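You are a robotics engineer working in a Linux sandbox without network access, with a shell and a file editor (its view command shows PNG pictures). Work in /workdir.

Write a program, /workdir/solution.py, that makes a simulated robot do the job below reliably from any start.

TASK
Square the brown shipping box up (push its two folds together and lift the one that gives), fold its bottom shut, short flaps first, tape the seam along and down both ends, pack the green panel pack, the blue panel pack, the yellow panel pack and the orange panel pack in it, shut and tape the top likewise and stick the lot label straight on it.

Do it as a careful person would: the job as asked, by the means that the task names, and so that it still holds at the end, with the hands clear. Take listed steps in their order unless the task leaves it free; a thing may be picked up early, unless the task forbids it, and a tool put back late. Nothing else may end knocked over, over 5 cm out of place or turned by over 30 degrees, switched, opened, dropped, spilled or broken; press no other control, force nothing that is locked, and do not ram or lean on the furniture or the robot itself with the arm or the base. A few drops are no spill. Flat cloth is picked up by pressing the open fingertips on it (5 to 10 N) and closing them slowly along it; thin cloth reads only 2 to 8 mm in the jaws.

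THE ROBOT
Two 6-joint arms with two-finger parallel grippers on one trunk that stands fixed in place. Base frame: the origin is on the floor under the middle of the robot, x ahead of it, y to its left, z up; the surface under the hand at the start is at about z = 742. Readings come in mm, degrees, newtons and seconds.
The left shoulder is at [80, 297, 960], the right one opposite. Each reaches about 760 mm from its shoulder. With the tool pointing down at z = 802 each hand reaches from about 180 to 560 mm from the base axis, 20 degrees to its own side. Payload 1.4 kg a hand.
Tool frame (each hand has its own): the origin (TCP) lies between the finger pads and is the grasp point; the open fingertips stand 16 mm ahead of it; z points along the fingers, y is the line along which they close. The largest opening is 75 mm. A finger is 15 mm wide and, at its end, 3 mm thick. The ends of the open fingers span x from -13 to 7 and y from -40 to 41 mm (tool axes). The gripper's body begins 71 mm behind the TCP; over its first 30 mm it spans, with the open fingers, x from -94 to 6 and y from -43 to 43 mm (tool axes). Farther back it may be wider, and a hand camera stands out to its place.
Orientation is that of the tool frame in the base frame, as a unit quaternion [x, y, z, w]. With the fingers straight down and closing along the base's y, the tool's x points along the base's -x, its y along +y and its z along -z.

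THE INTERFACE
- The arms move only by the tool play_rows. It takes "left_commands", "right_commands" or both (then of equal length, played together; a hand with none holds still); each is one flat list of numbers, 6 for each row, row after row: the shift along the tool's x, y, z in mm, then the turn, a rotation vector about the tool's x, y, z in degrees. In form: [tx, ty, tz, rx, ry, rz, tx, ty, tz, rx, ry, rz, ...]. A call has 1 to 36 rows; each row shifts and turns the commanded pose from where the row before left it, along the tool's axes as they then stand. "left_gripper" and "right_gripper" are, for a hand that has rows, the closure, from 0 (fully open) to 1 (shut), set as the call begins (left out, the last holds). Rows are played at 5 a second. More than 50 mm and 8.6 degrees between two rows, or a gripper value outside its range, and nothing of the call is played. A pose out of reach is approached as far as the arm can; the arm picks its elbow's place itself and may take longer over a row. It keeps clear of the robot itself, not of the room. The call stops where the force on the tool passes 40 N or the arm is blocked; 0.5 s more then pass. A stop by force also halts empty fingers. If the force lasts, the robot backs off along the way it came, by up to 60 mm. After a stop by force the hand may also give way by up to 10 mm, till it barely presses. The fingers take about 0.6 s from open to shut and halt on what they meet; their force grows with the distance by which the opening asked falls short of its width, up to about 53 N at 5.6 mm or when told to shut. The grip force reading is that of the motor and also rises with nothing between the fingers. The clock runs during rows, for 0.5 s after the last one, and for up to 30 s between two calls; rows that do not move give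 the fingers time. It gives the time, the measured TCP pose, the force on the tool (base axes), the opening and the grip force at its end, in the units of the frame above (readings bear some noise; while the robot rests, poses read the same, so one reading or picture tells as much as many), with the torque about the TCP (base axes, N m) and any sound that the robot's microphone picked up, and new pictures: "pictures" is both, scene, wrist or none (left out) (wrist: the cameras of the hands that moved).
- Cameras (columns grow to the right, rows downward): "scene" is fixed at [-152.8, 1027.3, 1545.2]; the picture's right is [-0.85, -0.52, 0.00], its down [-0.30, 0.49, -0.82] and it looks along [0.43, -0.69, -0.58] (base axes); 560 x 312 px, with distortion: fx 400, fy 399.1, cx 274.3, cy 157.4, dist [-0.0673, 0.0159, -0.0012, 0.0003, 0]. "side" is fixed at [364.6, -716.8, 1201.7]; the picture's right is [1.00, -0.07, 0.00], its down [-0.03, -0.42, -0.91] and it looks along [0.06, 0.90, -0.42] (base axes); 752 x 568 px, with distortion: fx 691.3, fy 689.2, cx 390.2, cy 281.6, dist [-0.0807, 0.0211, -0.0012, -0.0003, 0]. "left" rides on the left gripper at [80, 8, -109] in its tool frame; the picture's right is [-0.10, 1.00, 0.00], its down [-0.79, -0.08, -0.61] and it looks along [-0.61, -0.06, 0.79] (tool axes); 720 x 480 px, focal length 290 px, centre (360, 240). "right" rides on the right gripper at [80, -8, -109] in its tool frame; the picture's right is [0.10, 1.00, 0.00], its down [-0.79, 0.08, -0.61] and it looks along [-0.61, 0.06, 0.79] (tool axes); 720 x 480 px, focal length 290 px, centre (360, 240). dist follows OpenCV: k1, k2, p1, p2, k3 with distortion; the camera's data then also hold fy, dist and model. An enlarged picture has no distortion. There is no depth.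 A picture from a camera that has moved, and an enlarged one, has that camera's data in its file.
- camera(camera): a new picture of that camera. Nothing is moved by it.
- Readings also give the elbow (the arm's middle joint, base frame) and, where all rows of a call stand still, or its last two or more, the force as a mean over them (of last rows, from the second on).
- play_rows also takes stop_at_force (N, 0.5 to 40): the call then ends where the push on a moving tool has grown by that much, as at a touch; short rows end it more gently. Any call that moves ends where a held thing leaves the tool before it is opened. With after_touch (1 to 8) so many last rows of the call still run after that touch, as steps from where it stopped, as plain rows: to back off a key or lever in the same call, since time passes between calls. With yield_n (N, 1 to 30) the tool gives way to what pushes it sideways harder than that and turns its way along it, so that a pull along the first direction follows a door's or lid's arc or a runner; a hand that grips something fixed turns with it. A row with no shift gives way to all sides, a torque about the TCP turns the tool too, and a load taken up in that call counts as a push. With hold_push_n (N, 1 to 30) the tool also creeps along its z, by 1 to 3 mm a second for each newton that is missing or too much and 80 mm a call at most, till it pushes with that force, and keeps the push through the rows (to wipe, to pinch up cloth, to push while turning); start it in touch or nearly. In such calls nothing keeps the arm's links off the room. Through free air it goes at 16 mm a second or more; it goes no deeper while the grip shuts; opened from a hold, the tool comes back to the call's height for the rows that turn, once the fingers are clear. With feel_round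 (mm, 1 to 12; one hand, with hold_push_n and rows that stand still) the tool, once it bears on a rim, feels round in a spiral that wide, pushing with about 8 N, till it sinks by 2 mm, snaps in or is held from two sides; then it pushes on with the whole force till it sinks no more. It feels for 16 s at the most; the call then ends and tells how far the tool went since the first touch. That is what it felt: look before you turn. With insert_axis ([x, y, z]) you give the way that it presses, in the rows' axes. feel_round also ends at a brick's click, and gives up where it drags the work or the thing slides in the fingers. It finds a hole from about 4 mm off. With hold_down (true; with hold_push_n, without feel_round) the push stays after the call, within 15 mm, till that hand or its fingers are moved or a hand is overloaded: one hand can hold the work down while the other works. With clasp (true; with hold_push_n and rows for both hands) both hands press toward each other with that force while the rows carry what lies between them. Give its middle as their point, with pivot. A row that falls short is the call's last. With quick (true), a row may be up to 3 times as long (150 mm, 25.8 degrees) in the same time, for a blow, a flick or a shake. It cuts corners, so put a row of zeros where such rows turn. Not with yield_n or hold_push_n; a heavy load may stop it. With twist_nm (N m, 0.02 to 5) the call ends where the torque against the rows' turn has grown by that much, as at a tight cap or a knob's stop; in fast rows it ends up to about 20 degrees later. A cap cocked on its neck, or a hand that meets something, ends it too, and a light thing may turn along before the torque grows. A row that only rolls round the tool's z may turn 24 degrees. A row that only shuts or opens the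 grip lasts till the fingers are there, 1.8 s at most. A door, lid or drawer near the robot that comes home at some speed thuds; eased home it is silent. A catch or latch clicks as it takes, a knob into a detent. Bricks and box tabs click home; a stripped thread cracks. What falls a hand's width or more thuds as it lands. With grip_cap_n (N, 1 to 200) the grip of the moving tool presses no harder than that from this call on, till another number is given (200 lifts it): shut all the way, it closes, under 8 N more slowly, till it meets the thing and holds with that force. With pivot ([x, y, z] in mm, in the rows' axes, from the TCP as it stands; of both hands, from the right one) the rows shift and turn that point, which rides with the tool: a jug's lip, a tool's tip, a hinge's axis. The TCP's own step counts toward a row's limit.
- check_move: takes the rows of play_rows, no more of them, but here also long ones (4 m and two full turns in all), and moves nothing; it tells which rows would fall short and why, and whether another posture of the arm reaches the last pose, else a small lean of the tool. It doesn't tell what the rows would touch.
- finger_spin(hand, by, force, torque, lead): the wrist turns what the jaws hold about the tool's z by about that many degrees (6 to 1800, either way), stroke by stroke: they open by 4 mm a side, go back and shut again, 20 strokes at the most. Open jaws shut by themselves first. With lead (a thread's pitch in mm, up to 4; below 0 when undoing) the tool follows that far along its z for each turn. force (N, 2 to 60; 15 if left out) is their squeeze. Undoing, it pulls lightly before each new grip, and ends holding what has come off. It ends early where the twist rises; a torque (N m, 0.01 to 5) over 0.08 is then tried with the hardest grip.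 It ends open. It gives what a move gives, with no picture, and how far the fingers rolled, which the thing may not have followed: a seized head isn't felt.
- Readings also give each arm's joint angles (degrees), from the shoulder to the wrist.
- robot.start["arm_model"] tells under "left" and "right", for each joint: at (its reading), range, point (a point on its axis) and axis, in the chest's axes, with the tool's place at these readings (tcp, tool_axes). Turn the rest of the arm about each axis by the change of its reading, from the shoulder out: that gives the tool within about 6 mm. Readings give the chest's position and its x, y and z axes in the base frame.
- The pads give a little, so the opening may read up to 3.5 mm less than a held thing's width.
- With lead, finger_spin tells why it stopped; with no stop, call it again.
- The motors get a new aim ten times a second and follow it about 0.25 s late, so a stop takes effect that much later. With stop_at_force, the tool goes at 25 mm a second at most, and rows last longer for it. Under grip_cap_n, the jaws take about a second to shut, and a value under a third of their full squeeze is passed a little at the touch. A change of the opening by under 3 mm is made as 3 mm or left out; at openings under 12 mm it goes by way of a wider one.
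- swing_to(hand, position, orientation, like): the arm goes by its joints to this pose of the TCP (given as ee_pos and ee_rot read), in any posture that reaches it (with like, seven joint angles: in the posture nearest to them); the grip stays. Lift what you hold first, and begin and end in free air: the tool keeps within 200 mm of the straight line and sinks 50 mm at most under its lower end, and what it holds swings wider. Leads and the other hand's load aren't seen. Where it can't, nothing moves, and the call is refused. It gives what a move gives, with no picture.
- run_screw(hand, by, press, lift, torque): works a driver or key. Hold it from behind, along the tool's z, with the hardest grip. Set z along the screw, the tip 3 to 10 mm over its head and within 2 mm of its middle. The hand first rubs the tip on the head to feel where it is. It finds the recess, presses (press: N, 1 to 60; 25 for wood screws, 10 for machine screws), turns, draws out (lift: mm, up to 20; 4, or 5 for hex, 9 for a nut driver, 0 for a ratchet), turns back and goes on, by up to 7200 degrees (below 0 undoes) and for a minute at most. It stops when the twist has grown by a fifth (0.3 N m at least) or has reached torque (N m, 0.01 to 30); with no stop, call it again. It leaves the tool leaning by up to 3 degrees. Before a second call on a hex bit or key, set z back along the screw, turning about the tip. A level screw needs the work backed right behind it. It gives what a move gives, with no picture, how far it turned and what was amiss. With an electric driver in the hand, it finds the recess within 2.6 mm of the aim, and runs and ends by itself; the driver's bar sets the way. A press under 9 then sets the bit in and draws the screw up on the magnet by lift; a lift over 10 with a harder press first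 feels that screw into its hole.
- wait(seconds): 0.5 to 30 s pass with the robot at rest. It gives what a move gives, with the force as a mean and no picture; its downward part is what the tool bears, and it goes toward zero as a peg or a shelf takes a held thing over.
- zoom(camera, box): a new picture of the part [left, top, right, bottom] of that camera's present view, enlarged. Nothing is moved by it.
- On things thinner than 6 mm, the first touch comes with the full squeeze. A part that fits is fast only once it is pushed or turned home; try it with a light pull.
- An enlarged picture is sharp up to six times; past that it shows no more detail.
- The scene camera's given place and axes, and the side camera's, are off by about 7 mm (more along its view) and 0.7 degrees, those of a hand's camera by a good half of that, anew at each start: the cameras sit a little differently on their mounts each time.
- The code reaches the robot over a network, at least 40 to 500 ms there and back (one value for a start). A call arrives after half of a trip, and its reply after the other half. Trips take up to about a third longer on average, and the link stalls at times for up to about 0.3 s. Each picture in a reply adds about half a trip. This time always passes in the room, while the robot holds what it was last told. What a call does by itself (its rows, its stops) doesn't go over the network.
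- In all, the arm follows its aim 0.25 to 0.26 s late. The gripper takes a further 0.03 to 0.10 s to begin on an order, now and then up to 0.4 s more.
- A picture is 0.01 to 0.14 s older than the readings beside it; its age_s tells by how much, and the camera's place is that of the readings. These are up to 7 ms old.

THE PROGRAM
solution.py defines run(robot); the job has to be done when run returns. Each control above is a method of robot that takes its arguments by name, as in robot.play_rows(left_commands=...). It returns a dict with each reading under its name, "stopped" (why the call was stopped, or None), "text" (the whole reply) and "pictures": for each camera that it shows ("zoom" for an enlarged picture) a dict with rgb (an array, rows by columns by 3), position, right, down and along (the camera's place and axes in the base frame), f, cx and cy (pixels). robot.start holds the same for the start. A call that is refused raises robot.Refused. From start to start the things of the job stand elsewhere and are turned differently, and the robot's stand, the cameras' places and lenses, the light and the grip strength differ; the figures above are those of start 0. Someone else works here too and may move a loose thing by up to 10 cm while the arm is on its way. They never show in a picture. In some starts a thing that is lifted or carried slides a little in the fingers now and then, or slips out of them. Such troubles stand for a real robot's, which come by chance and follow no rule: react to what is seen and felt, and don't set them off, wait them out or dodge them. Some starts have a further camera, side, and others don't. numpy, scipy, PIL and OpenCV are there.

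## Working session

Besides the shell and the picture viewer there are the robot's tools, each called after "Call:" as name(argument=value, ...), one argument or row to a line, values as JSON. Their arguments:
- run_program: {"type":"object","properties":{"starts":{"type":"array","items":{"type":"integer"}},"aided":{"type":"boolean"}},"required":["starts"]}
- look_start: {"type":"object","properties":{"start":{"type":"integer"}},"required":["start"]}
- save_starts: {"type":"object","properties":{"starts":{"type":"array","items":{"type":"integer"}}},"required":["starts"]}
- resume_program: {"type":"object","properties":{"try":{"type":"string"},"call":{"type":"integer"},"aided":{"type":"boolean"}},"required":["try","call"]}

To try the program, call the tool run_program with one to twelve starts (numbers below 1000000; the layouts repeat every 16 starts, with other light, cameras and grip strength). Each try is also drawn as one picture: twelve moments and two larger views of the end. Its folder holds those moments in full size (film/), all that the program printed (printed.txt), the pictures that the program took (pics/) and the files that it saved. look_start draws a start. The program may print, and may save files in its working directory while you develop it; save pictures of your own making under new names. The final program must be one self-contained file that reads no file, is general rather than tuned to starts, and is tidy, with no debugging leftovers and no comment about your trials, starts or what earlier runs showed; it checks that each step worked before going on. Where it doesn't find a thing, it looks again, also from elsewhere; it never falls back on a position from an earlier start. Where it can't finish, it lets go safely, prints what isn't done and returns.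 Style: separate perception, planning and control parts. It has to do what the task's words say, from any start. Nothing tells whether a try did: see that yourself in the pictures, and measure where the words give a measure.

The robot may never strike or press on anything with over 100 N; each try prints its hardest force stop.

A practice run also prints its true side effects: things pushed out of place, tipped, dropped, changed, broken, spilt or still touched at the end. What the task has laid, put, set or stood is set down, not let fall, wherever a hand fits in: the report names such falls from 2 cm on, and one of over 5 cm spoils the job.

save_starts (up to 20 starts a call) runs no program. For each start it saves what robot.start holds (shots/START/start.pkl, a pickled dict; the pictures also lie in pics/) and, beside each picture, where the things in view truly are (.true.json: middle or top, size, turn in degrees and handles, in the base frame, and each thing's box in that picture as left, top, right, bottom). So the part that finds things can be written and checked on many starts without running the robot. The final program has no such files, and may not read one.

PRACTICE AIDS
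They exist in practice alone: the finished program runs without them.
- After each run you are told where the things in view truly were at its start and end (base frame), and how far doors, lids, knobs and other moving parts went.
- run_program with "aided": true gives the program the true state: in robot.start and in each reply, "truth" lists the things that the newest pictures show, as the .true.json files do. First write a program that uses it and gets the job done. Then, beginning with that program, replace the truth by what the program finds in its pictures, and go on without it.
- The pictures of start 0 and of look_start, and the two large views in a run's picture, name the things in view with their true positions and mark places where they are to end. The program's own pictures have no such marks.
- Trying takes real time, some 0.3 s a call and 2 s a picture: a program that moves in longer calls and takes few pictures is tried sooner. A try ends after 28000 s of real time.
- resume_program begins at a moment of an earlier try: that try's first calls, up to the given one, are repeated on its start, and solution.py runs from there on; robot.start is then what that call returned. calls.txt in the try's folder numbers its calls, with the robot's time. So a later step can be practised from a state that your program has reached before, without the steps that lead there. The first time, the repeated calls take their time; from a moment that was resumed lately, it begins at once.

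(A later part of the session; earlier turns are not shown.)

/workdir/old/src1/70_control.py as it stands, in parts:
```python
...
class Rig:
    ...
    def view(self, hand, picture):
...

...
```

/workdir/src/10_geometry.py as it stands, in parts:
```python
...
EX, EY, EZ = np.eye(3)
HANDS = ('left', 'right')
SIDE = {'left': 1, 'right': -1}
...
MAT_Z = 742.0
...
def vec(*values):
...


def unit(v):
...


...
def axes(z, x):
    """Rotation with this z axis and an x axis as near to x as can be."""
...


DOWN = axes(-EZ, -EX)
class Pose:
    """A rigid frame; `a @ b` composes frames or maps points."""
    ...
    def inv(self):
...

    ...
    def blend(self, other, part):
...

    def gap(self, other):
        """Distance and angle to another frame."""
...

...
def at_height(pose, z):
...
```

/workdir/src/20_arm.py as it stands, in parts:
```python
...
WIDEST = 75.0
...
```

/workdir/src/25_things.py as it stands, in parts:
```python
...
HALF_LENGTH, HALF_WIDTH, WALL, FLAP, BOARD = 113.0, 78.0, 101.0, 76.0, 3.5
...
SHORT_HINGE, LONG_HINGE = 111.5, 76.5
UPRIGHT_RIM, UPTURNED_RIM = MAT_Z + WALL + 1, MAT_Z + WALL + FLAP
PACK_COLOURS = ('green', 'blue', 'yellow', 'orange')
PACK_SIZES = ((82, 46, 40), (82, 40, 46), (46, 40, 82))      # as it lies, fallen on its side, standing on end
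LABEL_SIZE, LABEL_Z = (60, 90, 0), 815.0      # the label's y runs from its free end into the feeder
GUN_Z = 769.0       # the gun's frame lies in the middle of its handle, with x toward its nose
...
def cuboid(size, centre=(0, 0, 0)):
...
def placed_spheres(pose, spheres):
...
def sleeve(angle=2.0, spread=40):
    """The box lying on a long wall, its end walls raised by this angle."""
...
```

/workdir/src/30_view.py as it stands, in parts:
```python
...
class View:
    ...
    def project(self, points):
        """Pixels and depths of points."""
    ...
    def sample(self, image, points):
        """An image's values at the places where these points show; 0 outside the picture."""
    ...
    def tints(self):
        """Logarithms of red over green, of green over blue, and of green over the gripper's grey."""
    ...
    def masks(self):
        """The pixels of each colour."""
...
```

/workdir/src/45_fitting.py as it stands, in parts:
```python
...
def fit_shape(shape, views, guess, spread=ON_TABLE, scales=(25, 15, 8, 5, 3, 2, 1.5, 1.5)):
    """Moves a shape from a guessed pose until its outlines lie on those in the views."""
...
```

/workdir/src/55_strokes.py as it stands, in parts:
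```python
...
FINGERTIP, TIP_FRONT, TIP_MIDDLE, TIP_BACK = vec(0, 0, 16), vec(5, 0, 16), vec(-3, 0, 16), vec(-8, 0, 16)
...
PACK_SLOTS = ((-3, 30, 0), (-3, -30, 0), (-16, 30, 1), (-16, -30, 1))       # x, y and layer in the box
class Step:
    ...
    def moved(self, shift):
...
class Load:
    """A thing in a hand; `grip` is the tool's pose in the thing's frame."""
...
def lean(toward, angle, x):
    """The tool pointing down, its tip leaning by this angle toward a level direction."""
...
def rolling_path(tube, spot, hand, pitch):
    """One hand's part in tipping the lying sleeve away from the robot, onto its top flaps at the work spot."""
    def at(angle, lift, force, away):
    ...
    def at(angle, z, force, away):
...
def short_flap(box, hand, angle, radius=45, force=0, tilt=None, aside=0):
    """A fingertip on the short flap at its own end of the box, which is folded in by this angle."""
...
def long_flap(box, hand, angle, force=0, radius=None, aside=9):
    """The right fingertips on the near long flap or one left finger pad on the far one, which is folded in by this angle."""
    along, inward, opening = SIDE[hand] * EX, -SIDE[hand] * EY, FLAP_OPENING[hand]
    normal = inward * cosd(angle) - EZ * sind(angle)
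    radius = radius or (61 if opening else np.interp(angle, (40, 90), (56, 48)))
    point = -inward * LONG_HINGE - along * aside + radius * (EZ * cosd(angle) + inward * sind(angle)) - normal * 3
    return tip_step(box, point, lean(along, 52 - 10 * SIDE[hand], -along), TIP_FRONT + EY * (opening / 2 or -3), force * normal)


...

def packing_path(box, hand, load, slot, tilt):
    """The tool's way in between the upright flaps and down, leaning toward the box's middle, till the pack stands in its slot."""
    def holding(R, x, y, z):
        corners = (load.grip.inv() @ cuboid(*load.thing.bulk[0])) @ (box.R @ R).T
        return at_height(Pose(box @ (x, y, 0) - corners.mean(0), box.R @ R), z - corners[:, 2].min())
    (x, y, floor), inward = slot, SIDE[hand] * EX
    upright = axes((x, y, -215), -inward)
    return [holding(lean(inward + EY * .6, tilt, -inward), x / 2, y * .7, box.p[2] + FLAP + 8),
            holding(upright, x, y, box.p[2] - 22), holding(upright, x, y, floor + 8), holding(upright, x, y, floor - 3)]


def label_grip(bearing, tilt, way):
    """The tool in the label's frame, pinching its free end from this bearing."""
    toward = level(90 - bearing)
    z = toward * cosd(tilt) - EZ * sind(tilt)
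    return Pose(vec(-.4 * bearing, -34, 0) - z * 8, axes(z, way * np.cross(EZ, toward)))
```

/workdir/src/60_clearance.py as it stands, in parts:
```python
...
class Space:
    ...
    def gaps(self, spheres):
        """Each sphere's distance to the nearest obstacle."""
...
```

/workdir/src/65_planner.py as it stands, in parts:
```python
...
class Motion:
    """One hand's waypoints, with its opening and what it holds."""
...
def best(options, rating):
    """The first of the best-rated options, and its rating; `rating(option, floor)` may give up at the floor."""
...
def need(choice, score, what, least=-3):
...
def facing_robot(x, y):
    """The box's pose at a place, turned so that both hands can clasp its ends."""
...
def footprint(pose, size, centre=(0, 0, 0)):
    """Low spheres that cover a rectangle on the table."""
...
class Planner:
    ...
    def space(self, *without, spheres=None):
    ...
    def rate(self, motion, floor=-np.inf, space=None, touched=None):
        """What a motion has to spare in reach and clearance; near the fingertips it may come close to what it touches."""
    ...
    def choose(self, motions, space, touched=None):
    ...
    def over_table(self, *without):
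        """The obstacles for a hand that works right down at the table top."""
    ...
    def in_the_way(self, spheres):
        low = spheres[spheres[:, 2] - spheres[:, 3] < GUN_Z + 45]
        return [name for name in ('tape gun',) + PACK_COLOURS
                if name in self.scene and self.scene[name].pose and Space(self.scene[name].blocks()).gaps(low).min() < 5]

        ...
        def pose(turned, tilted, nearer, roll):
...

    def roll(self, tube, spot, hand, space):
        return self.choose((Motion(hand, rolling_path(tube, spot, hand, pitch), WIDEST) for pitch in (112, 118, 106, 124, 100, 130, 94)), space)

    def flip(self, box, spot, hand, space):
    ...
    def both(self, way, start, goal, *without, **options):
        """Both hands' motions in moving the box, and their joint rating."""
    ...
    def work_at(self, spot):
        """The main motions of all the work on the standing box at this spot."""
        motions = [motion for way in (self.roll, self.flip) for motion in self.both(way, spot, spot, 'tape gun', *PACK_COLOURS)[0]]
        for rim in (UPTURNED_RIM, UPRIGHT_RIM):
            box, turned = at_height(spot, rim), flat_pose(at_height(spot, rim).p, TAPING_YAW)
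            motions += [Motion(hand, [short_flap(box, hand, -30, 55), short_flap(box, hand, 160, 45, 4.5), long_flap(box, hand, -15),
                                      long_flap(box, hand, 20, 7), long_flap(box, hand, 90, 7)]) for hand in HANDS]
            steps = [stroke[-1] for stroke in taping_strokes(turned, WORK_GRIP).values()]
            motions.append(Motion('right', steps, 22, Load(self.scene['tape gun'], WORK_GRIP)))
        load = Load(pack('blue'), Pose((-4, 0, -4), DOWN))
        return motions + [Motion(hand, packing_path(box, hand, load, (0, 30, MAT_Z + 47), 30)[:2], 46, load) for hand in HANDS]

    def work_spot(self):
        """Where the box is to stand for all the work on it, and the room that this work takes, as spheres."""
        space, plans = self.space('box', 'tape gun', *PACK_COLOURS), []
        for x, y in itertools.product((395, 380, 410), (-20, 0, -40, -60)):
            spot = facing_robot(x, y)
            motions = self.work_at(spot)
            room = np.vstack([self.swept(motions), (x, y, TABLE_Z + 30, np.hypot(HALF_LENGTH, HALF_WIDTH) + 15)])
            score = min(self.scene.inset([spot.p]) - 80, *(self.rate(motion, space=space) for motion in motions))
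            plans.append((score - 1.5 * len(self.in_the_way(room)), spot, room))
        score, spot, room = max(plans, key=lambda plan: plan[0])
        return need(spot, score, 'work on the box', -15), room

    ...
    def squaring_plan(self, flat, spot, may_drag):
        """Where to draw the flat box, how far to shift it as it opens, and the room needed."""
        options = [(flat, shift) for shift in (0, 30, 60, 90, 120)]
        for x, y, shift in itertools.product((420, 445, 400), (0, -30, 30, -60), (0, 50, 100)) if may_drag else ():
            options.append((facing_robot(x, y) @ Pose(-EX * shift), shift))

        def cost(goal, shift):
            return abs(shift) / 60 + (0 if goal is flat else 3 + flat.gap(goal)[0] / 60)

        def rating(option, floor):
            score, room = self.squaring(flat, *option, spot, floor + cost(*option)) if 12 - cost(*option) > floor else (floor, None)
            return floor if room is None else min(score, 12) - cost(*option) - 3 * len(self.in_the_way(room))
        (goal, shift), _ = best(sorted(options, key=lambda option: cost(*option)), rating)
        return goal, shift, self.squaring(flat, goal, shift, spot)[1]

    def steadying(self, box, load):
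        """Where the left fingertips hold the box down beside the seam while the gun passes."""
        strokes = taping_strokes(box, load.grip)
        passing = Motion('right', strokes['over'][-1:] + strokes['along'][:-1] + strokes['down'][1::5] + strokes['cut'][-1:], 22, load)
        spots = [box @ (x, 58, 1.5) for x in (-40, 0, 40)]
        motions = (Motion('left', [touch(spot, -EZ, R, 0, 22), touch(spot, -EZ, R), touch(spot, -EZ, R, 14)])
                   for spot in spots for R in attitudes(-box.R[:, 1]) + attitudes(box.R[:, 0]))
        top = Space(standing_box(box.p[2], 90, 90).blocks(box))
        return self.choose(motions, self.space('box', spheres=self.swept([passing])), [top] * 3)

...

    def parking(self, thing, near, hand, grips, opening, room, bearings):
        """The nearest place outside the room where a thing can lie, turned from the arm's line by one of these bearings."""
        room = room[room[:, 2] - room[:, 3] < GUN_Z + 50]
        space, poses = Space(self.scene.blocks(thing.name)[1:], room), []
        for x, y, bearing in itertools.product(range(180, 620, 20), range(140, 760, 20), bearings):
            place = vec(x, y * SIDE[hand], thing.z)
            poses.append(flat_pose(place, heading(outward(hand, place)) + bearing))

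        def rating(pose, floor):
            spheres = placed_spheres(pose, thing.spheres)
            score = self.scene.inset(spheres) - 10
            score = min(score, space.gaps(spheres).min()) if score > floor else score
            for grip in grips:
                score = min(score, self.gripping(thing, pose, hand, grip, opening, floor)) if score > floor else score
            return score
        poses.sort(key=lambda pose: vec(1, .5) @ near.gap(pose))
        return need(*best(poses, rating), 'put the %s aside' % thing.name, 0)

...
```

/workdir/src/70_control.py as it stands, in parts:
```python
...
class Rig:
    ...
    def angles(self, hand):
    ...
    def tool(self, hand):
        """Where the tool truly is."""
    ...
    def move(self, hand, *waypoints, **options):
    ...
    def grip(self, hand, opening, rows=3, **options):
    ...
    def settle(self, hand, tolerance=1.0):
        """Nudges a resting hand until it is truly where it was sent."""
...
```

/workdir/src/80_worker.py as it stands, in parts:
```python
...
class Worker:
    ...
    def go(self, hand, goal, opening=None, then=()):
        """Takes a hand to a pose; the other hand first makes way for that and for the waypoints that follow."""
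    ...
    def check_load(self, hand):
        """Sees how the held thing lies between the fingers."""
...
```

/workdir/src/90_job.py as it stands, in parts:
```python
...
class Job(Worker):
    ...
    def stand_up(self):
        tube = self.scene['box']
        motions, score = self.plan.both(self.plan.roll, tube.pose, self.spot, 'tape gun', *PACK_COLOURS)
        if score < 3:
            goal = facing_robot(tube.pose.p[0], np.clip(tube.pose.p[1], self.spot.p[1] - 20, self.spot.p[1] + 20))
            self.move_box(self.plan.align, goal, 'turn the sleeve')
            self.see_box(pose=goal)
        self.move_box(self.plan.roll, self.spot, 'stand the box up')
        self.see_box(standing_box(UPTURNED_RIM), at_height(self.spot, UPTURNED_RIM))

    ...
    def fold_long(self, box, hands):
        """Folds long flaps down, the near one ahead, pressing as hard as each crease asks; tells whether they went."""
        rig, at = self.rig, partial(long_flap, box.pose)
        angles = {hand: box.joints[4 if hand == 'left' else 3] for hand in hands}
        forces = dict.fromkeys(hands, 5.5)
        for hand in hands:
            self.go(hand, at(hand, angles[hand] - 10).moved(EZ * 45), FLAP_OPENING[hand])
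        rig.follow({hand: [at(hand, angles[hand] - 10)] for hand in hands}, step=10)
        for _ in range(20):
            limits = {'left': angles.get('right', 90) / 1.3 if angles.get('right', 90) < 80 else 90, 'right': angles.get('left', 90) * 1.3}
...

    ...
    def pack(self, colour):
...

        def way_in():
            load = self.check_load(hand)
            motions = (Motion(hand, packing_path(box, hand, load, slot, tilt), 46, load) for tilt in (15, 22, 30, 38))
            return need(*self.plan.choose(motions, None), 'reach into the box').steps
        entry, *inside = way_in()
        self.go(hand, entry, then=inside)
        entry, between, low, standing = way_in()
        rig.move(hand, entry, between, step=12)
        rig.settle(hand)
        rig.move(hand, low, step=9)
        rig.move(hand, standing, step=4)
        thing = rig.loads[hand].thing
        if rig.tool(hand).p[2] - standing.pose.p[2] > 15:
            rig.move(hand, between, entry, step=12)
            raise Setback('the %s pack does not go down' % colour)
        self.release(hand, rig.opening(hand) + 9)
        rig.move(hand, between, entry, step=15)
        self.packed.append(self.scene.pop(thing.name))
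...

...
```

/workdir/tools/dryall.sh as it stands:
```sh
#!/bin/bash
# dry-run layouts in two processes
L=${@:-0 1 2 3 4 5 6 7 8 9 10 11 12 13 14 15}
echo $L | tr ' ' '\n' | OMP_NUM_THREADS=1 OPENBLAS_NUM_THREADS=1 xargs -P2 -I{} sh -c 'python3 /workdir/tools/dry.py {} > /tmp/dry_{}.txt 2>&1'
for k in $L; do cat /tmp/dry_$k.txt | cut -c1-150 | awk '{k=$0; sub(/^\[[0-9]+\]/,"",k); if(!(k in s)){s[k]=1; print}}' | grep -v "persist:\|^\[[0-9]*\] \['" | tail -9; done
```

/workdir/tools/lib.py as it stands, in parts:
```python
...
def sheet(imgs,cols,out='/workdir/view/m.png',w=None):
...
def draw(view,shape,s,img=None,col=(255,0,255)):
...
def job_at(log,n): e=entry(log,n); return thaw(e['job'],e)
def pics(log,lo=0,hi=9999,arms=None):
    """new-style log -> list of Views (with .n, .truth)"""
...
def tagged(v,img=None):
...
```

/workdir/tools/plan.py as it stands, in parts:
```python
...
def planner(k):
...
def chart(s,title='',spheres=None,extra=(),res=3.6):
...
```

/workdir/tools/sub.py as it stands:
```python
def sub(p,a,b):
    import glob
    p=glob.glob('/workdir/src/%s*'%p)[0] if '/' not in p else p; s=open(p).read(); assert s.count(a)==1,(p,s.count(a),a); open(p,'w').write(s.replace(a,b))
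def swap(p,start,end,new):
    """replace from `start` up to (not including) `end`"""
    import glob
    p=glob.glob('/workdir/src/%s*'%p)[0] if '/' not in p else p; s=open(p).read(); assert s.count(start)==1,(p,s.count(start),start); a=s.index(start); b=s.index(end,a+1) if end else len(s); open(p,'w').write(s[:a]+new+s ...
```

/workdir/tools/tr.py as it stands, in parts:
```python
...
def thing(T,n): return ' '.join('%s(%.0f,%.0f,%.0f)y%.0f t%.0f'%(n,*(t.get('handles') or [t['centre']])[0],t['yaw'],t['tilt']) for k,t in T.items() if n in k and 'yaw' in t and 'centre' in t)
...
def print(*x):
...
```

```bash
cd /workdir && cat > /tmp/e.py <<'E'
exec(open('/workdir/tools/sub.py').read())
sub('65',"""        motions = [motion for way in (self.roll, self.flip) for motion in self.both(way, spot, spot, 'tape gun', *PACK_COLOURS)[0]]
""","""        motions = self.both(self.flip, spot, spot, *MOVABLE)[0] + self.both(self.roll, spot, spot, *MOVABLE, first=8)[0]
""")
sub('65',"""    def roll(self, tube, spot, hand, space):
        return self.choose((Motion(hand, rolling_path(tube, spot, hand, pitch), WIDEST) for pitch in (112, 118, 106, 124, 100, 130, 94)), space)
""","""    def roll(self, tube, spot, hand, space, first=0):
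        pitches = (112, 118, 106, 124, 100, 130, 94)
        return self.choose((Motion(hand, rolling_path(tube, spot, hand, pitch)[first:], WIDEST) for pitch in pitches), space)
""")
sub('65',"(395, 380, 410), (-20, 0, -40, -60)","(395, 380, 410, 425), (-20, 0, -40, 20, -55)")
sub('65',"(0, -30, 30, -60), (0, 50, 100)","(0, -30, 30, -60, -90), (0, 50, 100)")
sub('65',"    def steadying(","""    def rolling_start(self, tube, spot):
        \"\"\"Where to shove the lying sleeve so that it can be stood up from there.\"\"\"
        def rating(goal, floor):
            score = min(self.both(self.roll, goal, spot, *MOVABLE)[1], self.space('box', *MOVABLE).gaps(upright_sleeve(goal)).min(), 10)
            cost = tube.gap(goal)[0] / 25
            return min(score, self.both(self.align, tube, goal, *MOVABLE)[1]) - cost if score - cost > floor else floor
        return best((facing_robot(x, y) for x in (425, 400, 450) for y in range(30, -121, -30)), rating)[0]

    def steadying(""")
sub('65',"self.space('box', *MOVABLE).gaps(upright_sleeve(goal)).min(), 10)","self.over_table('box', *MOVABLE).gaps(lying).min() + 15, 10)")
sub('65',"""        def rating(goal, floor):
            score = min(self.both(self.roll""","""        def rating(goal, floor):
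            lying = footprint(goal, *sleeve(90).bulk[0])
            score = min(self.both(self.roll""")
sub('90',"goal = facing_robot(tube.pose.p[0], np.clip(tube.pose.p[1], self.spot.p[1] - 20, self.spot.p[1] + 20))","goal = self.plan.rolling_start(tube.pose, self.spot)")
sub('90',"""        motions, score = self.plan.both(self.plan.roll, tube.pose, self.spot, 'tape gun', *PACK_COLOURS)
        if score < 3:""","""        if self.plan.both(self.plan.roll, tube.pose, self.spot, *MOVABLE)[1] < 0:""")
sub('25',"PACK_SIZES =","MOVABLE = ('tape gun', *PACK_COLOURS)\nPACK_SIZES =")
sub('65',"('tape gun',) + PACK_COLOURS","MOVABLE")
E
python3 /tmp/e.py; sed -i "s/'tape gun', \*PACK_COLOURS/*MOVABLE/" src/65_planner.py src/90_job.py; cat > /tmp/r.py <<'E'
exec(open('/workdir/tools/plan.py').read())
load=Load(pack('blue'),Pose((-4,0,-4),DOWN))
for k in (0,2,4,13,5):
  P=planner(k); print(k,P.arms['left'].errors[:9],P.arms['right'].errors[3])
  for x,y in ((395,-40),(410,0),(425,20)):
    box=at_height(facing_robot(x,y),UPRIGHT_RIM)
    print('  ',x,y,[[round(P.rate(Motion(h,[s],46,load))) for s in packing_path(box,h,load,(sx,sy,MAT_Z+7+40*l),30)[:3]] for h,(sx,sy,l) in zip(('left','left','right','right'),PACK_SLOTS)])
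E
python3 /tmp/r.py
```

```text
0 [  0.4  -0.3   0.2  -4.9   1.4  -4.5 -17.3   0.3   7.3] 2.9597343876978655
   395 -40 [[20, 11, 20], [20, -44, 15], [20, 20, 20], [20, 20, 20]]
   410 0 [[20, 20, 20], [20, -5, 20], [20, 20, 20], [20, 20, 20]]
   425 20 [[20, 20, 20], [20, -4, 20], [20, 20, 20], [20, 20, 20]]
2 [ 0.4 -0.1 -0.   0.4  2.5  1.4  0.2 -2.2  4.8] -0.08610131802227965
   395 -40 [[20, 20, 20], [20, 8, 20], [20, 20, 20], [20, 20, 20]]
   410 0 [[20, 20, 20], [20, 20, 20], [20, 20, 20], [20, 20, 20]]
   425 20 [[20, 20, 20], [20, 20, 20], [20, 20, 20], [20, 3, 17]]
4 [-0.1  0.3  0.7  0.7 -0.4  2.6  6.7  2.4  5.8] 1.7089225493127296
   395 -40 [[20, 20, 20], [20, 11, 20], [20, 20, 20], [20, 20, 20]]
   410 0 [[20, 20, 20], [20, 20, 20], [20, 20, 20], [20, 20, 20]]
   425 20 [[20, 20, 20], [20, 20, 20], [20, 20, 20], [20, 13, 20]]
13 [-0.1 -0.1 -0.  -2.2 -2.1 -5.2 -5.8  1.4  2.7] -2.381222684473813
   395 -40 [[20, 19, 20], [20, -14, 20], [20, 20, 20], [20, 20, 20]]
   410 0 [[20, 20, 20], [20, 10, 20], [20, 20, 20], [20, 20, 20]]
   425 20 [[20, 20, 20], [20, 11, 20], [20, 14, 20], [20, -18, 9]]
5 [-0.2 -0.1  0.5 -0.1 -0.5 -2.3  2.1  1.9  5.6] 4.552134997782693
   395 -40 [[20, 20, 20], [20, 4, 20], [20, 20, 20], [20, 20, 20]]
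   410 0 [[20, 20, 20], [20, 20, 20], [20, 20, 20], [20, 20, 20]]
   425 20 [[20, 20, 20], [20, 20, 20], [20, 20, 20], [20, 20, 20]]
```

```bash
cd /workdir && cat > /tmp/e.py <<'E'
exec(open('/workdir/tools/sub.py').read())
swap('55','def packing_path(','def label_grip(','''def packing_path(box, hand, load, slot, tilt, apex):
    """The tool's way in between the upright flaps and down till the pack stands in its slot, leaning to an apex over the box's middle."""
    def holding(R, x, y, z):
        corners = (load.grip.inv() @ cuboid(*load.thing.bulk[0])) @ (box.R @ R).T
        return at_height(Pose(box @ (x, y, 0) - corners.mean(0), box.R @ R), z - corners[:, 2].min())
    (x, y, floor), inward, rim = slot, SIDE[hand] * EX, box.p[2]
    entering, upright = lean(inward + EY * .6, tilt, -inward), axes((x, y, -apex), -inward)
    return [holding(entering, x / 2, y * .7, rim + FLAP + 8), holding(Pose(R=upright).blend(Pose(R=entering), .25).R, x, y * .9, rim - 20),
            holding(upright, x, y, max(rim - 55, floor + 10)), holding(upright, x, y, floor + 8), holding(upright, x, y, floor - 3)]


''')
sub('65',"""        return motions + [Motion(hand, packing_path(box, hand, load, (0, 30, MAT_Z + 47), 30)[:2], 46, load) for hand in HANDS]
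""","""        slots = [(x, y, MAT_Z + 7 + 40 * layer) for x, y, layer in PACK_SLOTS]
        return motions + [self.packing(box, HANDS[k // 2], load, slot)[0] for k, slot in enumerate(slots)]
""")
sub('65',"    def parking(","""    def packing(self, box, hand, load, slot):
        for apex in (215, 320, 600):
            motion, score = self.choose((Motion(hand, packing_path(box, hand, load, slot, tilt, apex), 46, load) for tilt in (15, 22, 30, 38)), None)
            if score > 3:
                break
        return motion, score

    def parking(""")
swap('90',"        def way_in():","        thing = rig.loads[hand].thing","""        def way_in():
            return need(*self.plan.packing(box, hand, self.check_load(hand), slot), 'reach into the box').steps
        entry, *inside = way_in()
        self.go(hand, entry, then=inside)
        *way, low, standing = way_in()
        rig.move(hand, *way, step=12)
        rig.settle(hand)
        rig.move(hand, low, step=9)
        rig.move(hand, standing, step=4)
""")
sub('90',"rig.move(hand, between, entry, step=12)","rig.move(hand, *way[::-1], step=12)")
sub('90',"rig.move(hand, between, entry, step=15)","rig.move(hand, *way[::-1], step=15)")
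E
python3 /tmp/e.py; grep -n "class Pose" -A6 src/10_geometry.py; ./build.py; time tools/dryall.sh
```

```text
91:class Pose:
92-    """A rigid frame; `a @ b` composes frames or maps points."""
93-
94-    def __init__(self, p=(0, 0, 0), R=np.eye(3)):
95-        self.p, self.R = np.array(p, float), np.array(R, float)
96-
97-    def __matmul__(self, other):
== layout 0
[97] UNREACH left -6.0 [ 22.1  55.1  13.8  94.   51.2 -52.9] travel go
[392] reached step 14 t 985.8
   cpu 25
== layout 1
[406] reached step 14 t 1005.6
   cpu 28
== layout 2
[410] reached step 14 t 1036.4
   cpu 32
== layout 3
[387] reached step 14 t 1000.7
   cpu 31
== layout 4
[272] Trying again: there is no room or reach to grip the orange pack.
[274] EXC step 9 Setback('there is no room or reach to grip the orange pack')
   cpu 25
== layout 5
[420] reached step 14 t 1035.2
   cpu 24
== layout 6
[424] reached step 14 t 1050.2
   cpu 26
== layout 7
[199] ARMS TOUCH 0 move lay_tape
[461] reached step 14 t 1115.1
   cpu 32
== layout 8
[105] UNREACH left -1.8 [ 29.   54.9  13.8  89.8  54.  -52.7] travel go
[414] reached step 14 t 1031.6
   cpu 29
== layout 9
[113] UNREACH left -1.9 [ 25.4  54.6  13.8  89.9  52.2 -53.2] travel go
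[421] reached step 14 t 1040.5
   cpu 29
== layout 10
[440] reached step 14 t 1076.8
   cpu 28
== layout 11
[434] reached step 14 t 1060.4
   cpu 27
== layout 12
[97] UNREACH left -2.4 [ 25.5  54.9  13.8  90.4  51.9 -57.7] travel go
[407] reached step 14 t 1022.3
   cpu 23
== layout 13
[116] UNREACH left -3.3 [ 28.9  55.   13.8  91.3  54.9 -51.7] travel go
[452] reached step 14 t 1108.2
   cpu 37
== layout 14
[423] reached step 14 t 1035.9
   cpu 25
== layout 15
[409] reached step 14 t 1023.9
   cpu 22
real	3m56.689s
user	7m27.580s
sys	0m2.955s
```

```bash
cd /workdir && cat > /tmp/e.py <<'E'
exec(open('/workdir/tools/sub.py').read())
sub('55',"lean(along, 52 - 10 * SIDE[hand], -along), TIP_FRONT + EY","lean(along, tilt, -along), TIP_FRONT + EY")
sub('55',"    point = -inward * LONG_HINGE","    tilt = np.interp(radius, (61, 90), (42, 58)) if opening else 62\n    point = -inward * LONG_HINGE")
sub('90',"at(hand, angles[hand] - 10).moved(EZ * 45)","at(hand, angles[hand] - 10, 0, 95)")
sub('65',"short_flap(box, hand, 160, 45, 4.5), long_flap(box, hand, -15),","short_flap(box, hand, 160, 45, 4.5), long_flap(box, hand, -10, 0, 95),")
sub('65',"long_flap(box, hand, 20, 7), long_flap(box, hand, 90, 7)]","long_flap(box, hand, -10), long_flap(box, hand, 20, 9), long_flap(box, hand, 90, 7)]")
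E
python3 /tmp/e.py; cat > /tmp/r.py <<'E'
exec(open('/workdir/tools/plan.py').read())
ims=[]
for k,n in ((4,270),(7,198)):
    L=pickle.load(open('/tmp/dry/000_start%d/log.pkl'%k,'rb')); j=job_at(L,n); print(j.spot.p); ims.append(chart(j.scene,k,j.room[j.room[:,2]-j.room[:,3]<814],res=2.4))
sheet(ims,2)
E
python3 /tmp/r.py; python3 tools/tr.py 0 7 190 200 -a -h | cut -c1-150
```

```text
[395. -40. 742.]
[380.  20. 742.]
190 431s lay_tape>go>travel R  r[519,-137,1058] F[0,0,0] w22 
191 432s lay_tape>check_load>look R  r[519,-137,1058] F[0,0,0] w22 
       conf [ 356.8 -253.9 1022.5] -179.2 [] share 1.0 doubt 0.5 | load [45.  0.  0.] [   0.   -0. -180.]
192 436s tape>lay_tape>roll_on R  r[501,-117,1056] F[0,0,0] w22 
       ov right 0.67
193 439s tape>lay_tape>roll_on R  r[502,-118,1094] F[0,0,0] w22 
194 443s tape>lay_tape>roll_on R  r[487,-102,1118] F[0,0,0] w22 
       ov right -1.04
195 446s tape>lay_tape>roll_on R  r[438,-47,1124] F[0,0,0] w22 
196 449s tape>lay_tape L  l[333,65,966] F[-1,0,0] w30.0 
197 452s lay_tape>go>travel L  l[415,67,960] F[-1,0,0] w0.0 
198 455s tape>lay_tape L  l[413,70,933] F[-1,0,0] w0.0 
199 464s tape>lay_tape R  r[254,151,1062] F[0,0,0] w22 
       PRINT ARMS TOUCH 0 move lay_tape
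200 466s tape>lay_tape R  r[247,162,1106] F[0,0,0] w22 
```

View /workdir/view/m.png

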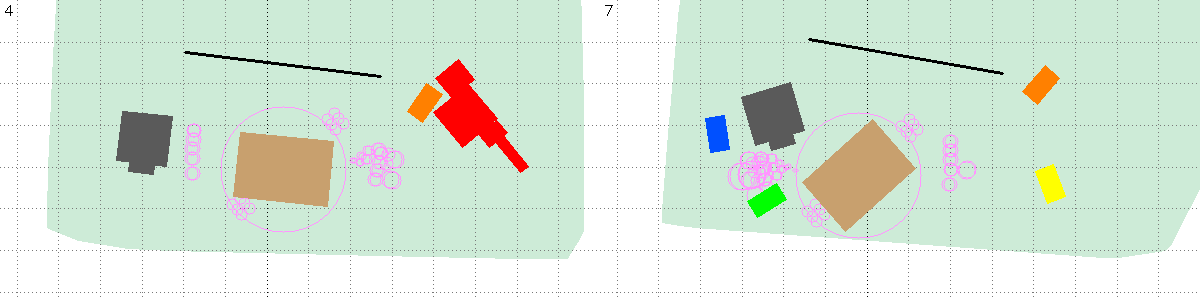

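```bash
cd /workdir && cat > /tmp/e.py <<'E'
exec(open('/workdir/tools/sub.py').read())
sub('65',"""        room = room[room[:, 2] - room[:, 3] < GUN_Z + 50]
""","""        for other in (self.scene[name] for name in MOVABLE if name in self.scene and name != thing.name):
            if other.pose:
                room = np.vstack([room, placed_spheres(other.pose, np.array([(10, -25, 0, 30), (10, 25, 0, 30)]))])
        room = room[room[:, 2] - room[:, 3] < GUN_Z + 50]
""")
sub('65',"strokes['down'][1::5]","strokes['down'][1::5] + strokes['down'][2:3]")
E
python3 /tmp/e.py
python3 tools/tr.py 68 44 @11 @11 -t box | cut -c1-150 | tail -32; cat > /tmp/t.py <<'E'
exec(open('/workdir/tools/lib.py').read())
L=load(68,44); print(list(L[-1]['truth']))
for k,v in L[-1]['truth'].items():
    if 'tape' in k and 'gun' not in k or 'label' in k: print(k,v)
E
python3 /tmp/t.py
```

```text
428 888s let_flaps_go>see_box>watch_box    mid(412,-2,794)y-93 t90 w87 B90/90/90/90 T89/93/50/53
       see box [411.4   1.1 843.9] -93.1 [-0.8 79.6 80.3 52.9 48.8] share 0.95 doubt 0.64
       STEP 11 tape the top
       need turn the box 13.63
434 900s turn_box>perform>confirm_box    
       conf [413.6   2.9 844. ] -92.7 [-1.1 78.8 78.4 52.2 48.8] share 0.96 doubt 0.85
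435 905s tape>turn_box>perform LR   mid(409,-0,794)y-49 t90 w87 B90/90/90/90 T89/93/50/53
441 917s turn_box>see_box>watch_box    
       see box [408.    1.6 845.1] -49.5 [-3.2 78.8 78.9 52.4 51.1] share 1.0 doubt 0.45
444 924s tape>take    
       see tape gun [ 391.9 -520.6  769.1] 42.4 [] share 0.99 doubt 1.28
453 937s tape>see_box>watch_box    
       see box [407.9   0.8 844.2] -49.4 [-3.6 74.1 76.5 52.4 49.6] share 1.0 doubt 1.32 | need hold the box for taping 16.28
455 944s tape>lay_tape L   mid(409,-0,794)y-49 t90 w87 B90/90/90/90 T90/93/90/90
456 945s tape>lay_tape>grip L   mid(409,-0,794)y-50 t90 w87 B90/90/90/90 T90/93/90/90
460 957s tape>lay_tape>check_load    
       conf [ 549.4 -170.5 1021.6] 126.8 [] share 0.93 doubt 4.71 | load [45.  0.  0.] [  0.  -0. 180.]
461 960s tape>lay_tape>roll_on R   
       ov right 0.72
463 967s tape>lay_tape>roll_on R   
       ov right -7.46
465 973s tape>lay_tape L   mid(409,-0,794)y-50 t90 w87 B90/90/90/90 T90/92/90/90
470 994s tape>lay_tape>roll_on R   
       ov right -1.16
478 1019s tape>set_down>check_load    
       conf [ 392.4 -519.5  822.1] 42.0 [] share 0.93 doubt 4.65 | load [45.  0.  0.] [  0.  -0. 180.]
485 1028s tape>set_down    
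       see tape gun [ 395.3 -522.   769.4] 41.9 [] share 0.95 doubt 1.2
489 1038s tape>watch_box    
       see box [407.9   1.5 845. ] -49.7 [-3.9 89.9 90.  89.9 90.7] share 1.0 doubt 0.36 | STEP 12 put the tape gun back
['box', 'green panel pack', 'box inside', 'blue panel pack', 'yellow panel pack', 'orange panel pack', 'lot label', 'label feeder', 'box left bottom flap', 'box back bottom flap', 'box front bottom flap', 'box right bottom flap', 'box left wall', 'box back wall', 'box left top flap', 'box right wall', 'red tape gun', 'box back top flap', 'box front top flap', 'box right top flap', 'boxing leaflet']
lot label {'name': 'lot label', 'centre': [411.0, 462.0, 740.0], 'size': [60.0, 90.0, 0.0], 'yaw': 17.0, 'tilt': 180, 'foot_top_z': [740.0, 741.0]}
label feeder {'name': 'label feeder', 'centre': [533.0, 380.0, 777.0], 'size': [120.0, 118.0, 75.0], 'yaw': -100.0, 'tilt': 0, 'foot_top_z': [740.0, 815.0]}
```

```bash
cd /workdir && cat > /tmp/t.py <<'E'
exec(open('/workdir/tools/lib.py').read())
ims=[]
for st in (44,46):
    L=load(68,st)
    for e in L:
        if 'lay_tape' in e['where']:
            x={k:v for k,v in e.items() if k not in('views','job','truth','args','where','say','fresh') and not k.startswith(('left_','right_'))}
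            if len(x)>6: print(e['n'],e['where'][-1],{k:v for k,v in x.items() if k not in('n','time','what','cpu','step','stopped')})
        if e['views'] and e['where'][:2]==['tape','watch_box']: ims+=[tagged(v) for v in pics(L,e['n'],e['n'])]
sheet([i[:330,90:630] for i in ims],2)
E
python3 /tmp/t.py
```

```text
209 travel {"left joints allow a turn about the tool's z of": [110.0, -130.0]}
210 lay_tape {"left joints allow a turn about the tool's z of": [110.0, -130.0]}
211 grip {"left joints allow a turn about the tool's z of": [110.0, -130.0]}
212 travel {"right joints allow a turn about the tool's z of": [100.0, -120.0]}
213 travel {"right joints allow a turn about the tool's z of": [110.0, -120.0]}
214 look {"right joints allow a turn about the tool's z of": [110.0, -120.0]}
215 check_load {"right joints allow a turn about the tool's z of": [110.0, -120.0], 'taken': ''}
216 roll_on {"right joints allow a turn about the tool's z of": [100.0, -130.0]}
217 roll_on {"right joints allow a turn about the tool's z of": [100.0, -120.0], 'heard': 'rip'}
218 roll_on {"right joints allow a turn about the tool's z of": [110.0, -120.0], 'heard': 'rip'}
219 roll_on {"right joints allow a turn about the tool's z of": [110.0, -110.0], 'heard': 'rip, rip'}
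220 lay_tape {"left joints allow a turn about the tool's z of": [110.0, -130.0]}
221 travel {"left joints allow a turn about the tool's z of": [120.0, -120.0]}
222 lay_tape {"left joints allow a turn about the tool's z of": [120.0, -130.0]}
223 lay_tape {"right joints allow a turn about the tool's z of": [150.0, -80.0], 'heard': 'rip, rip, rip, rip'}
224 lay_tape {"right joints allow a turn about the tool's z of": [150.0, -70.0], 'heard': 'rip'}
225 roll_on {"right joints allow a turn about the tool's z of": [170.0, -60.0], 'heard': 'rip'}
226 roll_on {"right joints allow a turn about the tool's z of": [150.0, -70.0], 'heard': 'rip, snap'}
227 lay_tape {"left joints allow a turn about the tool's z of": [120.0, -120.0]}
228 travel {"left joints allow a turn about the tool's z of": [80.0, -120.0]}
229 lay_tape {"right joints allow a turn about the tool's z of": [150.0, -70.0]}
454 travel {"left joints allow a turn about the tool's z of": [110.0, -130.0]}
455 lay_tape {"left joints allow a turn about the tool's z of": [110.0, -130.0]}
456 grip {"left joints allow a turn about the tool's z of": [110.0, -130.0]}
457 travel {"right joints allow a turn about the tool's z of": [100.0, -120.0]}
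458 travel {"right joints allow a turn about the tool's z of": [100.0, -120.0]}
459 look {"right joints allow a turn about the tool's z of": [100.0, -120.0]}
460 check_load {"right joints allow a turn about the tool's z of": [100.0, -120.0], 'taken': ''}
461 roll_on {"right joints allow a turn about the tool's z of": [100.0, -130.0], 'heard': 'rip'}
462 roll_on {"right joints allow a turn about the tool's z of": [100.0, -120.0], 'heard': 'snap, rip'}
463 roll_on {"right joints allow a turn about the tool's z of": [110.0, -120.0], 'heard': 'rip'}
464 roll_on {"right joints allow a turn about the tool's z of": [110.0, -110.0], 'heard': 'rip'}
465 lay_tape {"left joints allow a turn about the tool's z of": [110.0, -130.0]}
466 travel {"left joints allow a turn about the tool's z of": [110.0, -130.0]}
467 lay_tape {"left joints allow a turn about the tool's z of": [110.0, -130.0]}
468 lay_tape {"right joints allow a turn about the tool's z of": [150.0, -80.0], 'heard': 'rip, rip, rip, rip, rip, rip'}
469 lay_tape {"right joints allow a turn about the tool's z of": [150.0, -70.0]}
470 roll_on {"right joints allow a turn about the tool's z of": [170.0, -60.0], 'heard': 'rip'}
471 roll_on {"right joints allow a turn about the tool's z of": [150.0, -70.0], 'heard': 'rip, snap, rip, snap'}
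472 lay_tape {"left joints allow a turn about the tool's z of": [110.0, -130.0]}
473 travel {"left joints allow a turn about the tool's z of": [90.0, -130.0]}
474 lay_tape {"right joints allow a turn about the tool's z of": [150.0, -70.0]}
158 travel {"left joints allow a turn about the tool's z of": [120.0, -120.0]}
159 lay_tape {"left joints allow a turn about the tool's z of": [120.0, -120.0]}
160 grip {"left joints allow a turn about the tool's z of": [120.0, -120.0]}
161 travel {"right joints allow a turn about the tool's z of": [100.0, -130.0]}
162 look {"right joints allow a turn about the tool's z of": [100.0, -130.0]}
163 check_load {"right joints allow a turn about the tool's z of": [100.0, -130.0], 'taken': ''}
164 roll_on {"right joints allow a turn about the tool's z of": [90.0, -130.0]}
165 roll_on {"right joints allow a turn about the tool's z of": [100.0, -130.0], 'heard': 'rip'}
166 roll_on {"right joints allow a turn about the tool's z of": [100.0, -120.0], 'heard': 'rip'}
167 roll_on {"right joints allow a turn about the tool's z of": [110.0, -120.0], 'heard': 'rip'}
168 lay_tape {"left joints allow a turn about the tool's z of": [120.0, -120.0]}
169 travel {"left joints allow a turn about the tool's z of": [120.0, -120.0]}
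170 lay_tape {"left joints allow a turn about the tool's z of": [120.0, -120.0]}
171 lay_tape {"right joints allow a turn about the tool's z of": [150.0, -80.0], 'heard': 'rip, rip, rip, rip, rip'}
172 lay_tape {"right joints allow a turn about the tool's z of": [150.0, -80.0]}
173 roll_on {"right joints allow a turn about the tool's z of": [170.0, -60.0], 'heard': 'rip'}
174 roll_on {"right joints allow a turn about the tool's z of": [150.0, -80.0], 'heard': 'rip, snap'}
175 lay_tape {"left joints allow a turn about the tool's z of": [110.0, -120.0]}
176 travel {"left joints allow a turn about the tool's z of": [110.0, -150.0]}
177 lay_tape {"right joints allow a turn about the tool's z of": [150.0, -80.0]}
```

View /workdir/view/m.png

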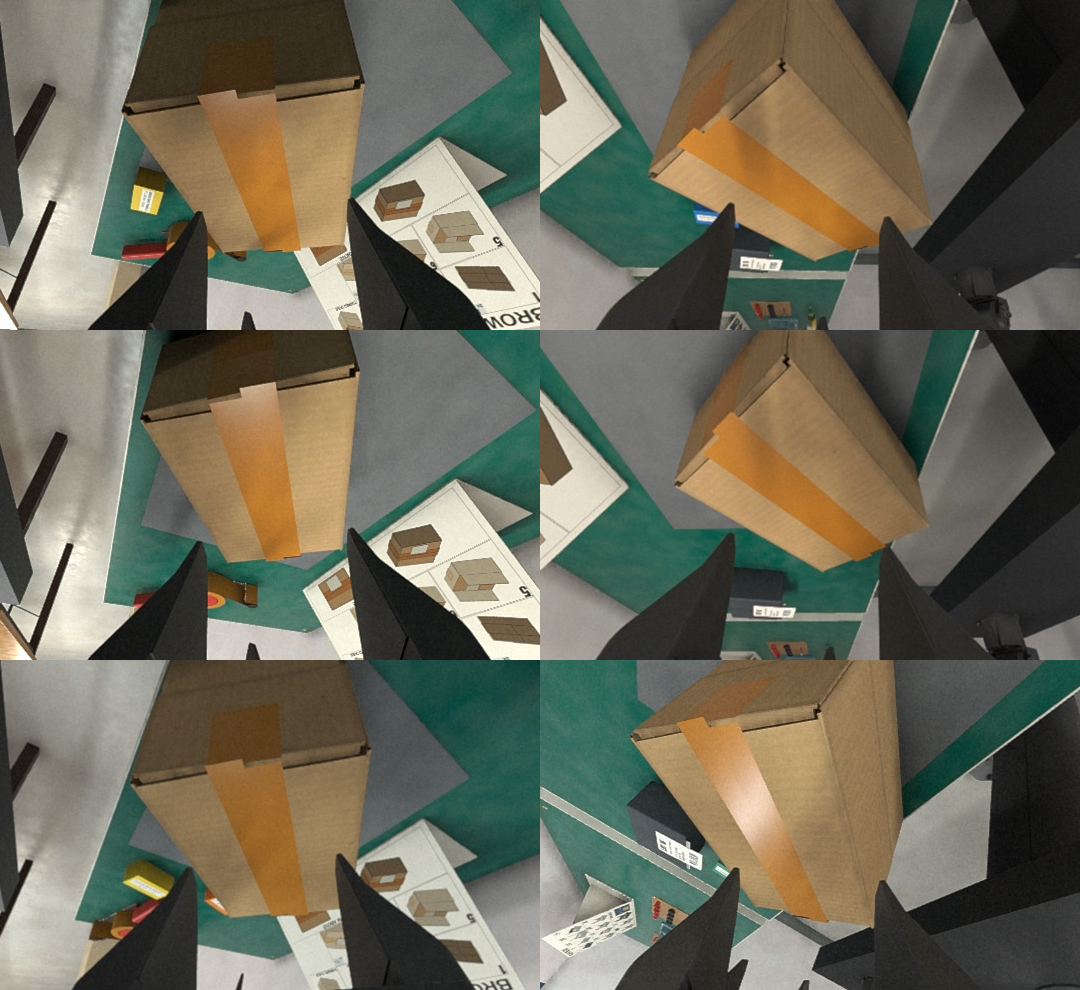

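```bash
cd /workdir && cat >> src/47_scene.py <<'E'
def patch_tint(view, centre, u, v):
    """The hue of a small rectangle with these half sides, or None where it is hidden or seen edge on."""
    points = centre + np.array([a * u + b * v for a in np.linspace(-1, 1, 9) for b in np.linspace(-1, 1, 9)])
    if view.sample(view.clear, points).min() > .9 and unit(view.pose.p - centre) @ unit(np.cross(u, v)) > .15:
        return np.array([np.median(view.sample(tint, points)) for tint in view.tints[:2]])


def tape_contrasts(box, views):
    """How the hue along the tape's way, from one end wall to the other, differs from the card beside it; NaN where unseen."""
    stations = [((x, 0, 2), EX) for x in np.linspace(-96, 96, 9)] + [((end * HALF_LENGTH, 0, -24), -end * EZ) for end in (-1, 1)]
    contrasts = []
    for point, along in stations:
        rows = [[patch_tint(view, box @ (point + EY * y), box.R @ along * 9, box.R[:, 1] * 9) for y in (-12, 12, -44, 44)] for view in views]
        contrasts.append(max((np.linalg.norm(row[k] - row[k + 2]) for row in rows for k in (0, 1)
                              if row[k] is not None and row[k + 2] is not None), default=np.nan))
    return np.array(contrasts)


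E
cat > /tmp/t.py <<'E'
exec(open('/workdir/tools/lib.py').read())
np.set_printoptions(precision=2)
for st in (44,46):
    L=load(68,st)
    for e in L:
        if e['views'] and e['where'][:2]==['tape','watch_box']:
            V=pics(L,e['n'],e['n']); b=job_at(L,e['n']+1).scene['box'].pose
            print(tape_contrasts(b,V)); 
            for v in V:
                r=[[patch_tint(v,b@(vec(*p)+EY*y),b.R@al*9,b.R[:,1]*9) for y in (36,62)] for p,al in [((x,0,2),EX) for x in (-96,-48,0,48,96)]+[((s*113,0,-24),-s*EZ) for s in(-1,1)]]
                print('   null',np.array([np.linalg.norm(a-c) if a is not None and c is not None else np.nan for a,c in r]))
E
python3 /tmp/t.py
```

```text
[0.6  0.63 0.65 0.65 0.64 0.63 0.62 0.59 0.6  0.33 0.24]
   null [0.01 0.01  nan  nan 0.01 0.    nan]
   null [0.01 0.01 0.01  nan 0.01  nan 0.02]
[0.62 0.66 0.65 0.64 0.61 0.61 0.61 0.6  0.61 0.23 0.19]
   null [0.01 0.   0.01 0.01 0.   0.01  nan]
   null [0.01 0.   0.   0.   0.    nan 0.3 ]
[0.43 0.54 0.6  0.61 0.6  0.58 0.56 0.56 0.55 0.4  0.19]
   null [0.01 0.    nan  nan  nan 0.    nan]
   null [0.01  nan  nan 0.   0.01  nan 0.01]
```

```bash
cd /workdir && cat > /tmp/t.py <<'E'
exec(open('/workdir/tools/lib.py').read())
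np.set_printoptions(precision=2)
ims=[]
for st in (44,46):
    L=load(68,st)
    for i,e in enumerate(L):
        if e['views'] and e['where'] in (['pack'],['pack','look']):
            v,=pics(L,e['n'],e['n']); k=max(x['n'] for x in L[:i] if x['where']==['pack','release','shift']); j=job_at(L,k-2); j2=job_at(L,k); h=v.arm.hand; ld=j.rig.loads[h]
            p=j2.rig.tool(h)@ld.grip.inv(); s=fit_shape(ld.thing.shape,[v],p,vec(8,8,2,0,0,8)); c=ld.thing.name
            pts=p@np.array([(x,y,0) for x in np.linspace(-35,35,15) for y in (-18,-15,15,18)])
            print(st,c,'share %.2f doubt %.1f len %.0f'%(s.share,s.doubt,s.length),np.round(s.pose.gap(p)),'col %.2f clear %.2f'%(v.sample(v.masks['table' if c=='green' else c],pts).mean(),v.sample(v.clear,pts).mean()))
            x,y=v.project(p.p)[0].astype(int); ims.append(cv2.getRectSubPix(draw(v,ld.thing.shape,s),(260,220),(float(x),float(y))))
sheet(ims,4)
E
python3 /tmp/t.py
```

```text
44 green share 1.00 doubt 1.9 len 222 [4. 0.] col 1.00 clear 1.00
44 blue share 1.00 doubt 1.9 len 191 [4. 0.] col 1.00 clear 1.00
44 yellow share 0.92 doubt 1.9 len 262 [6. 0.] col 0.81 clear 1.00
44 orange share 0.71 doubt 1.9 len 184 [3. 0.] col 1.00 clear 1.00
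46 green share 0.93 doubt 1.9 len 207 [4. 0.] col 1.00 clear 1.00
46 blue share 1.00 doubt 1.9 len 189 [5. 2.] col 0.74 clear 1.00
46 yellow share 0.88 doubt 1.9 len 207 [4. 2.] col 1.00 clear 1.00
46 orange share 0.78 doubt 2.0 len 201 [6. 2.] col 0.74 clear 1.00
```

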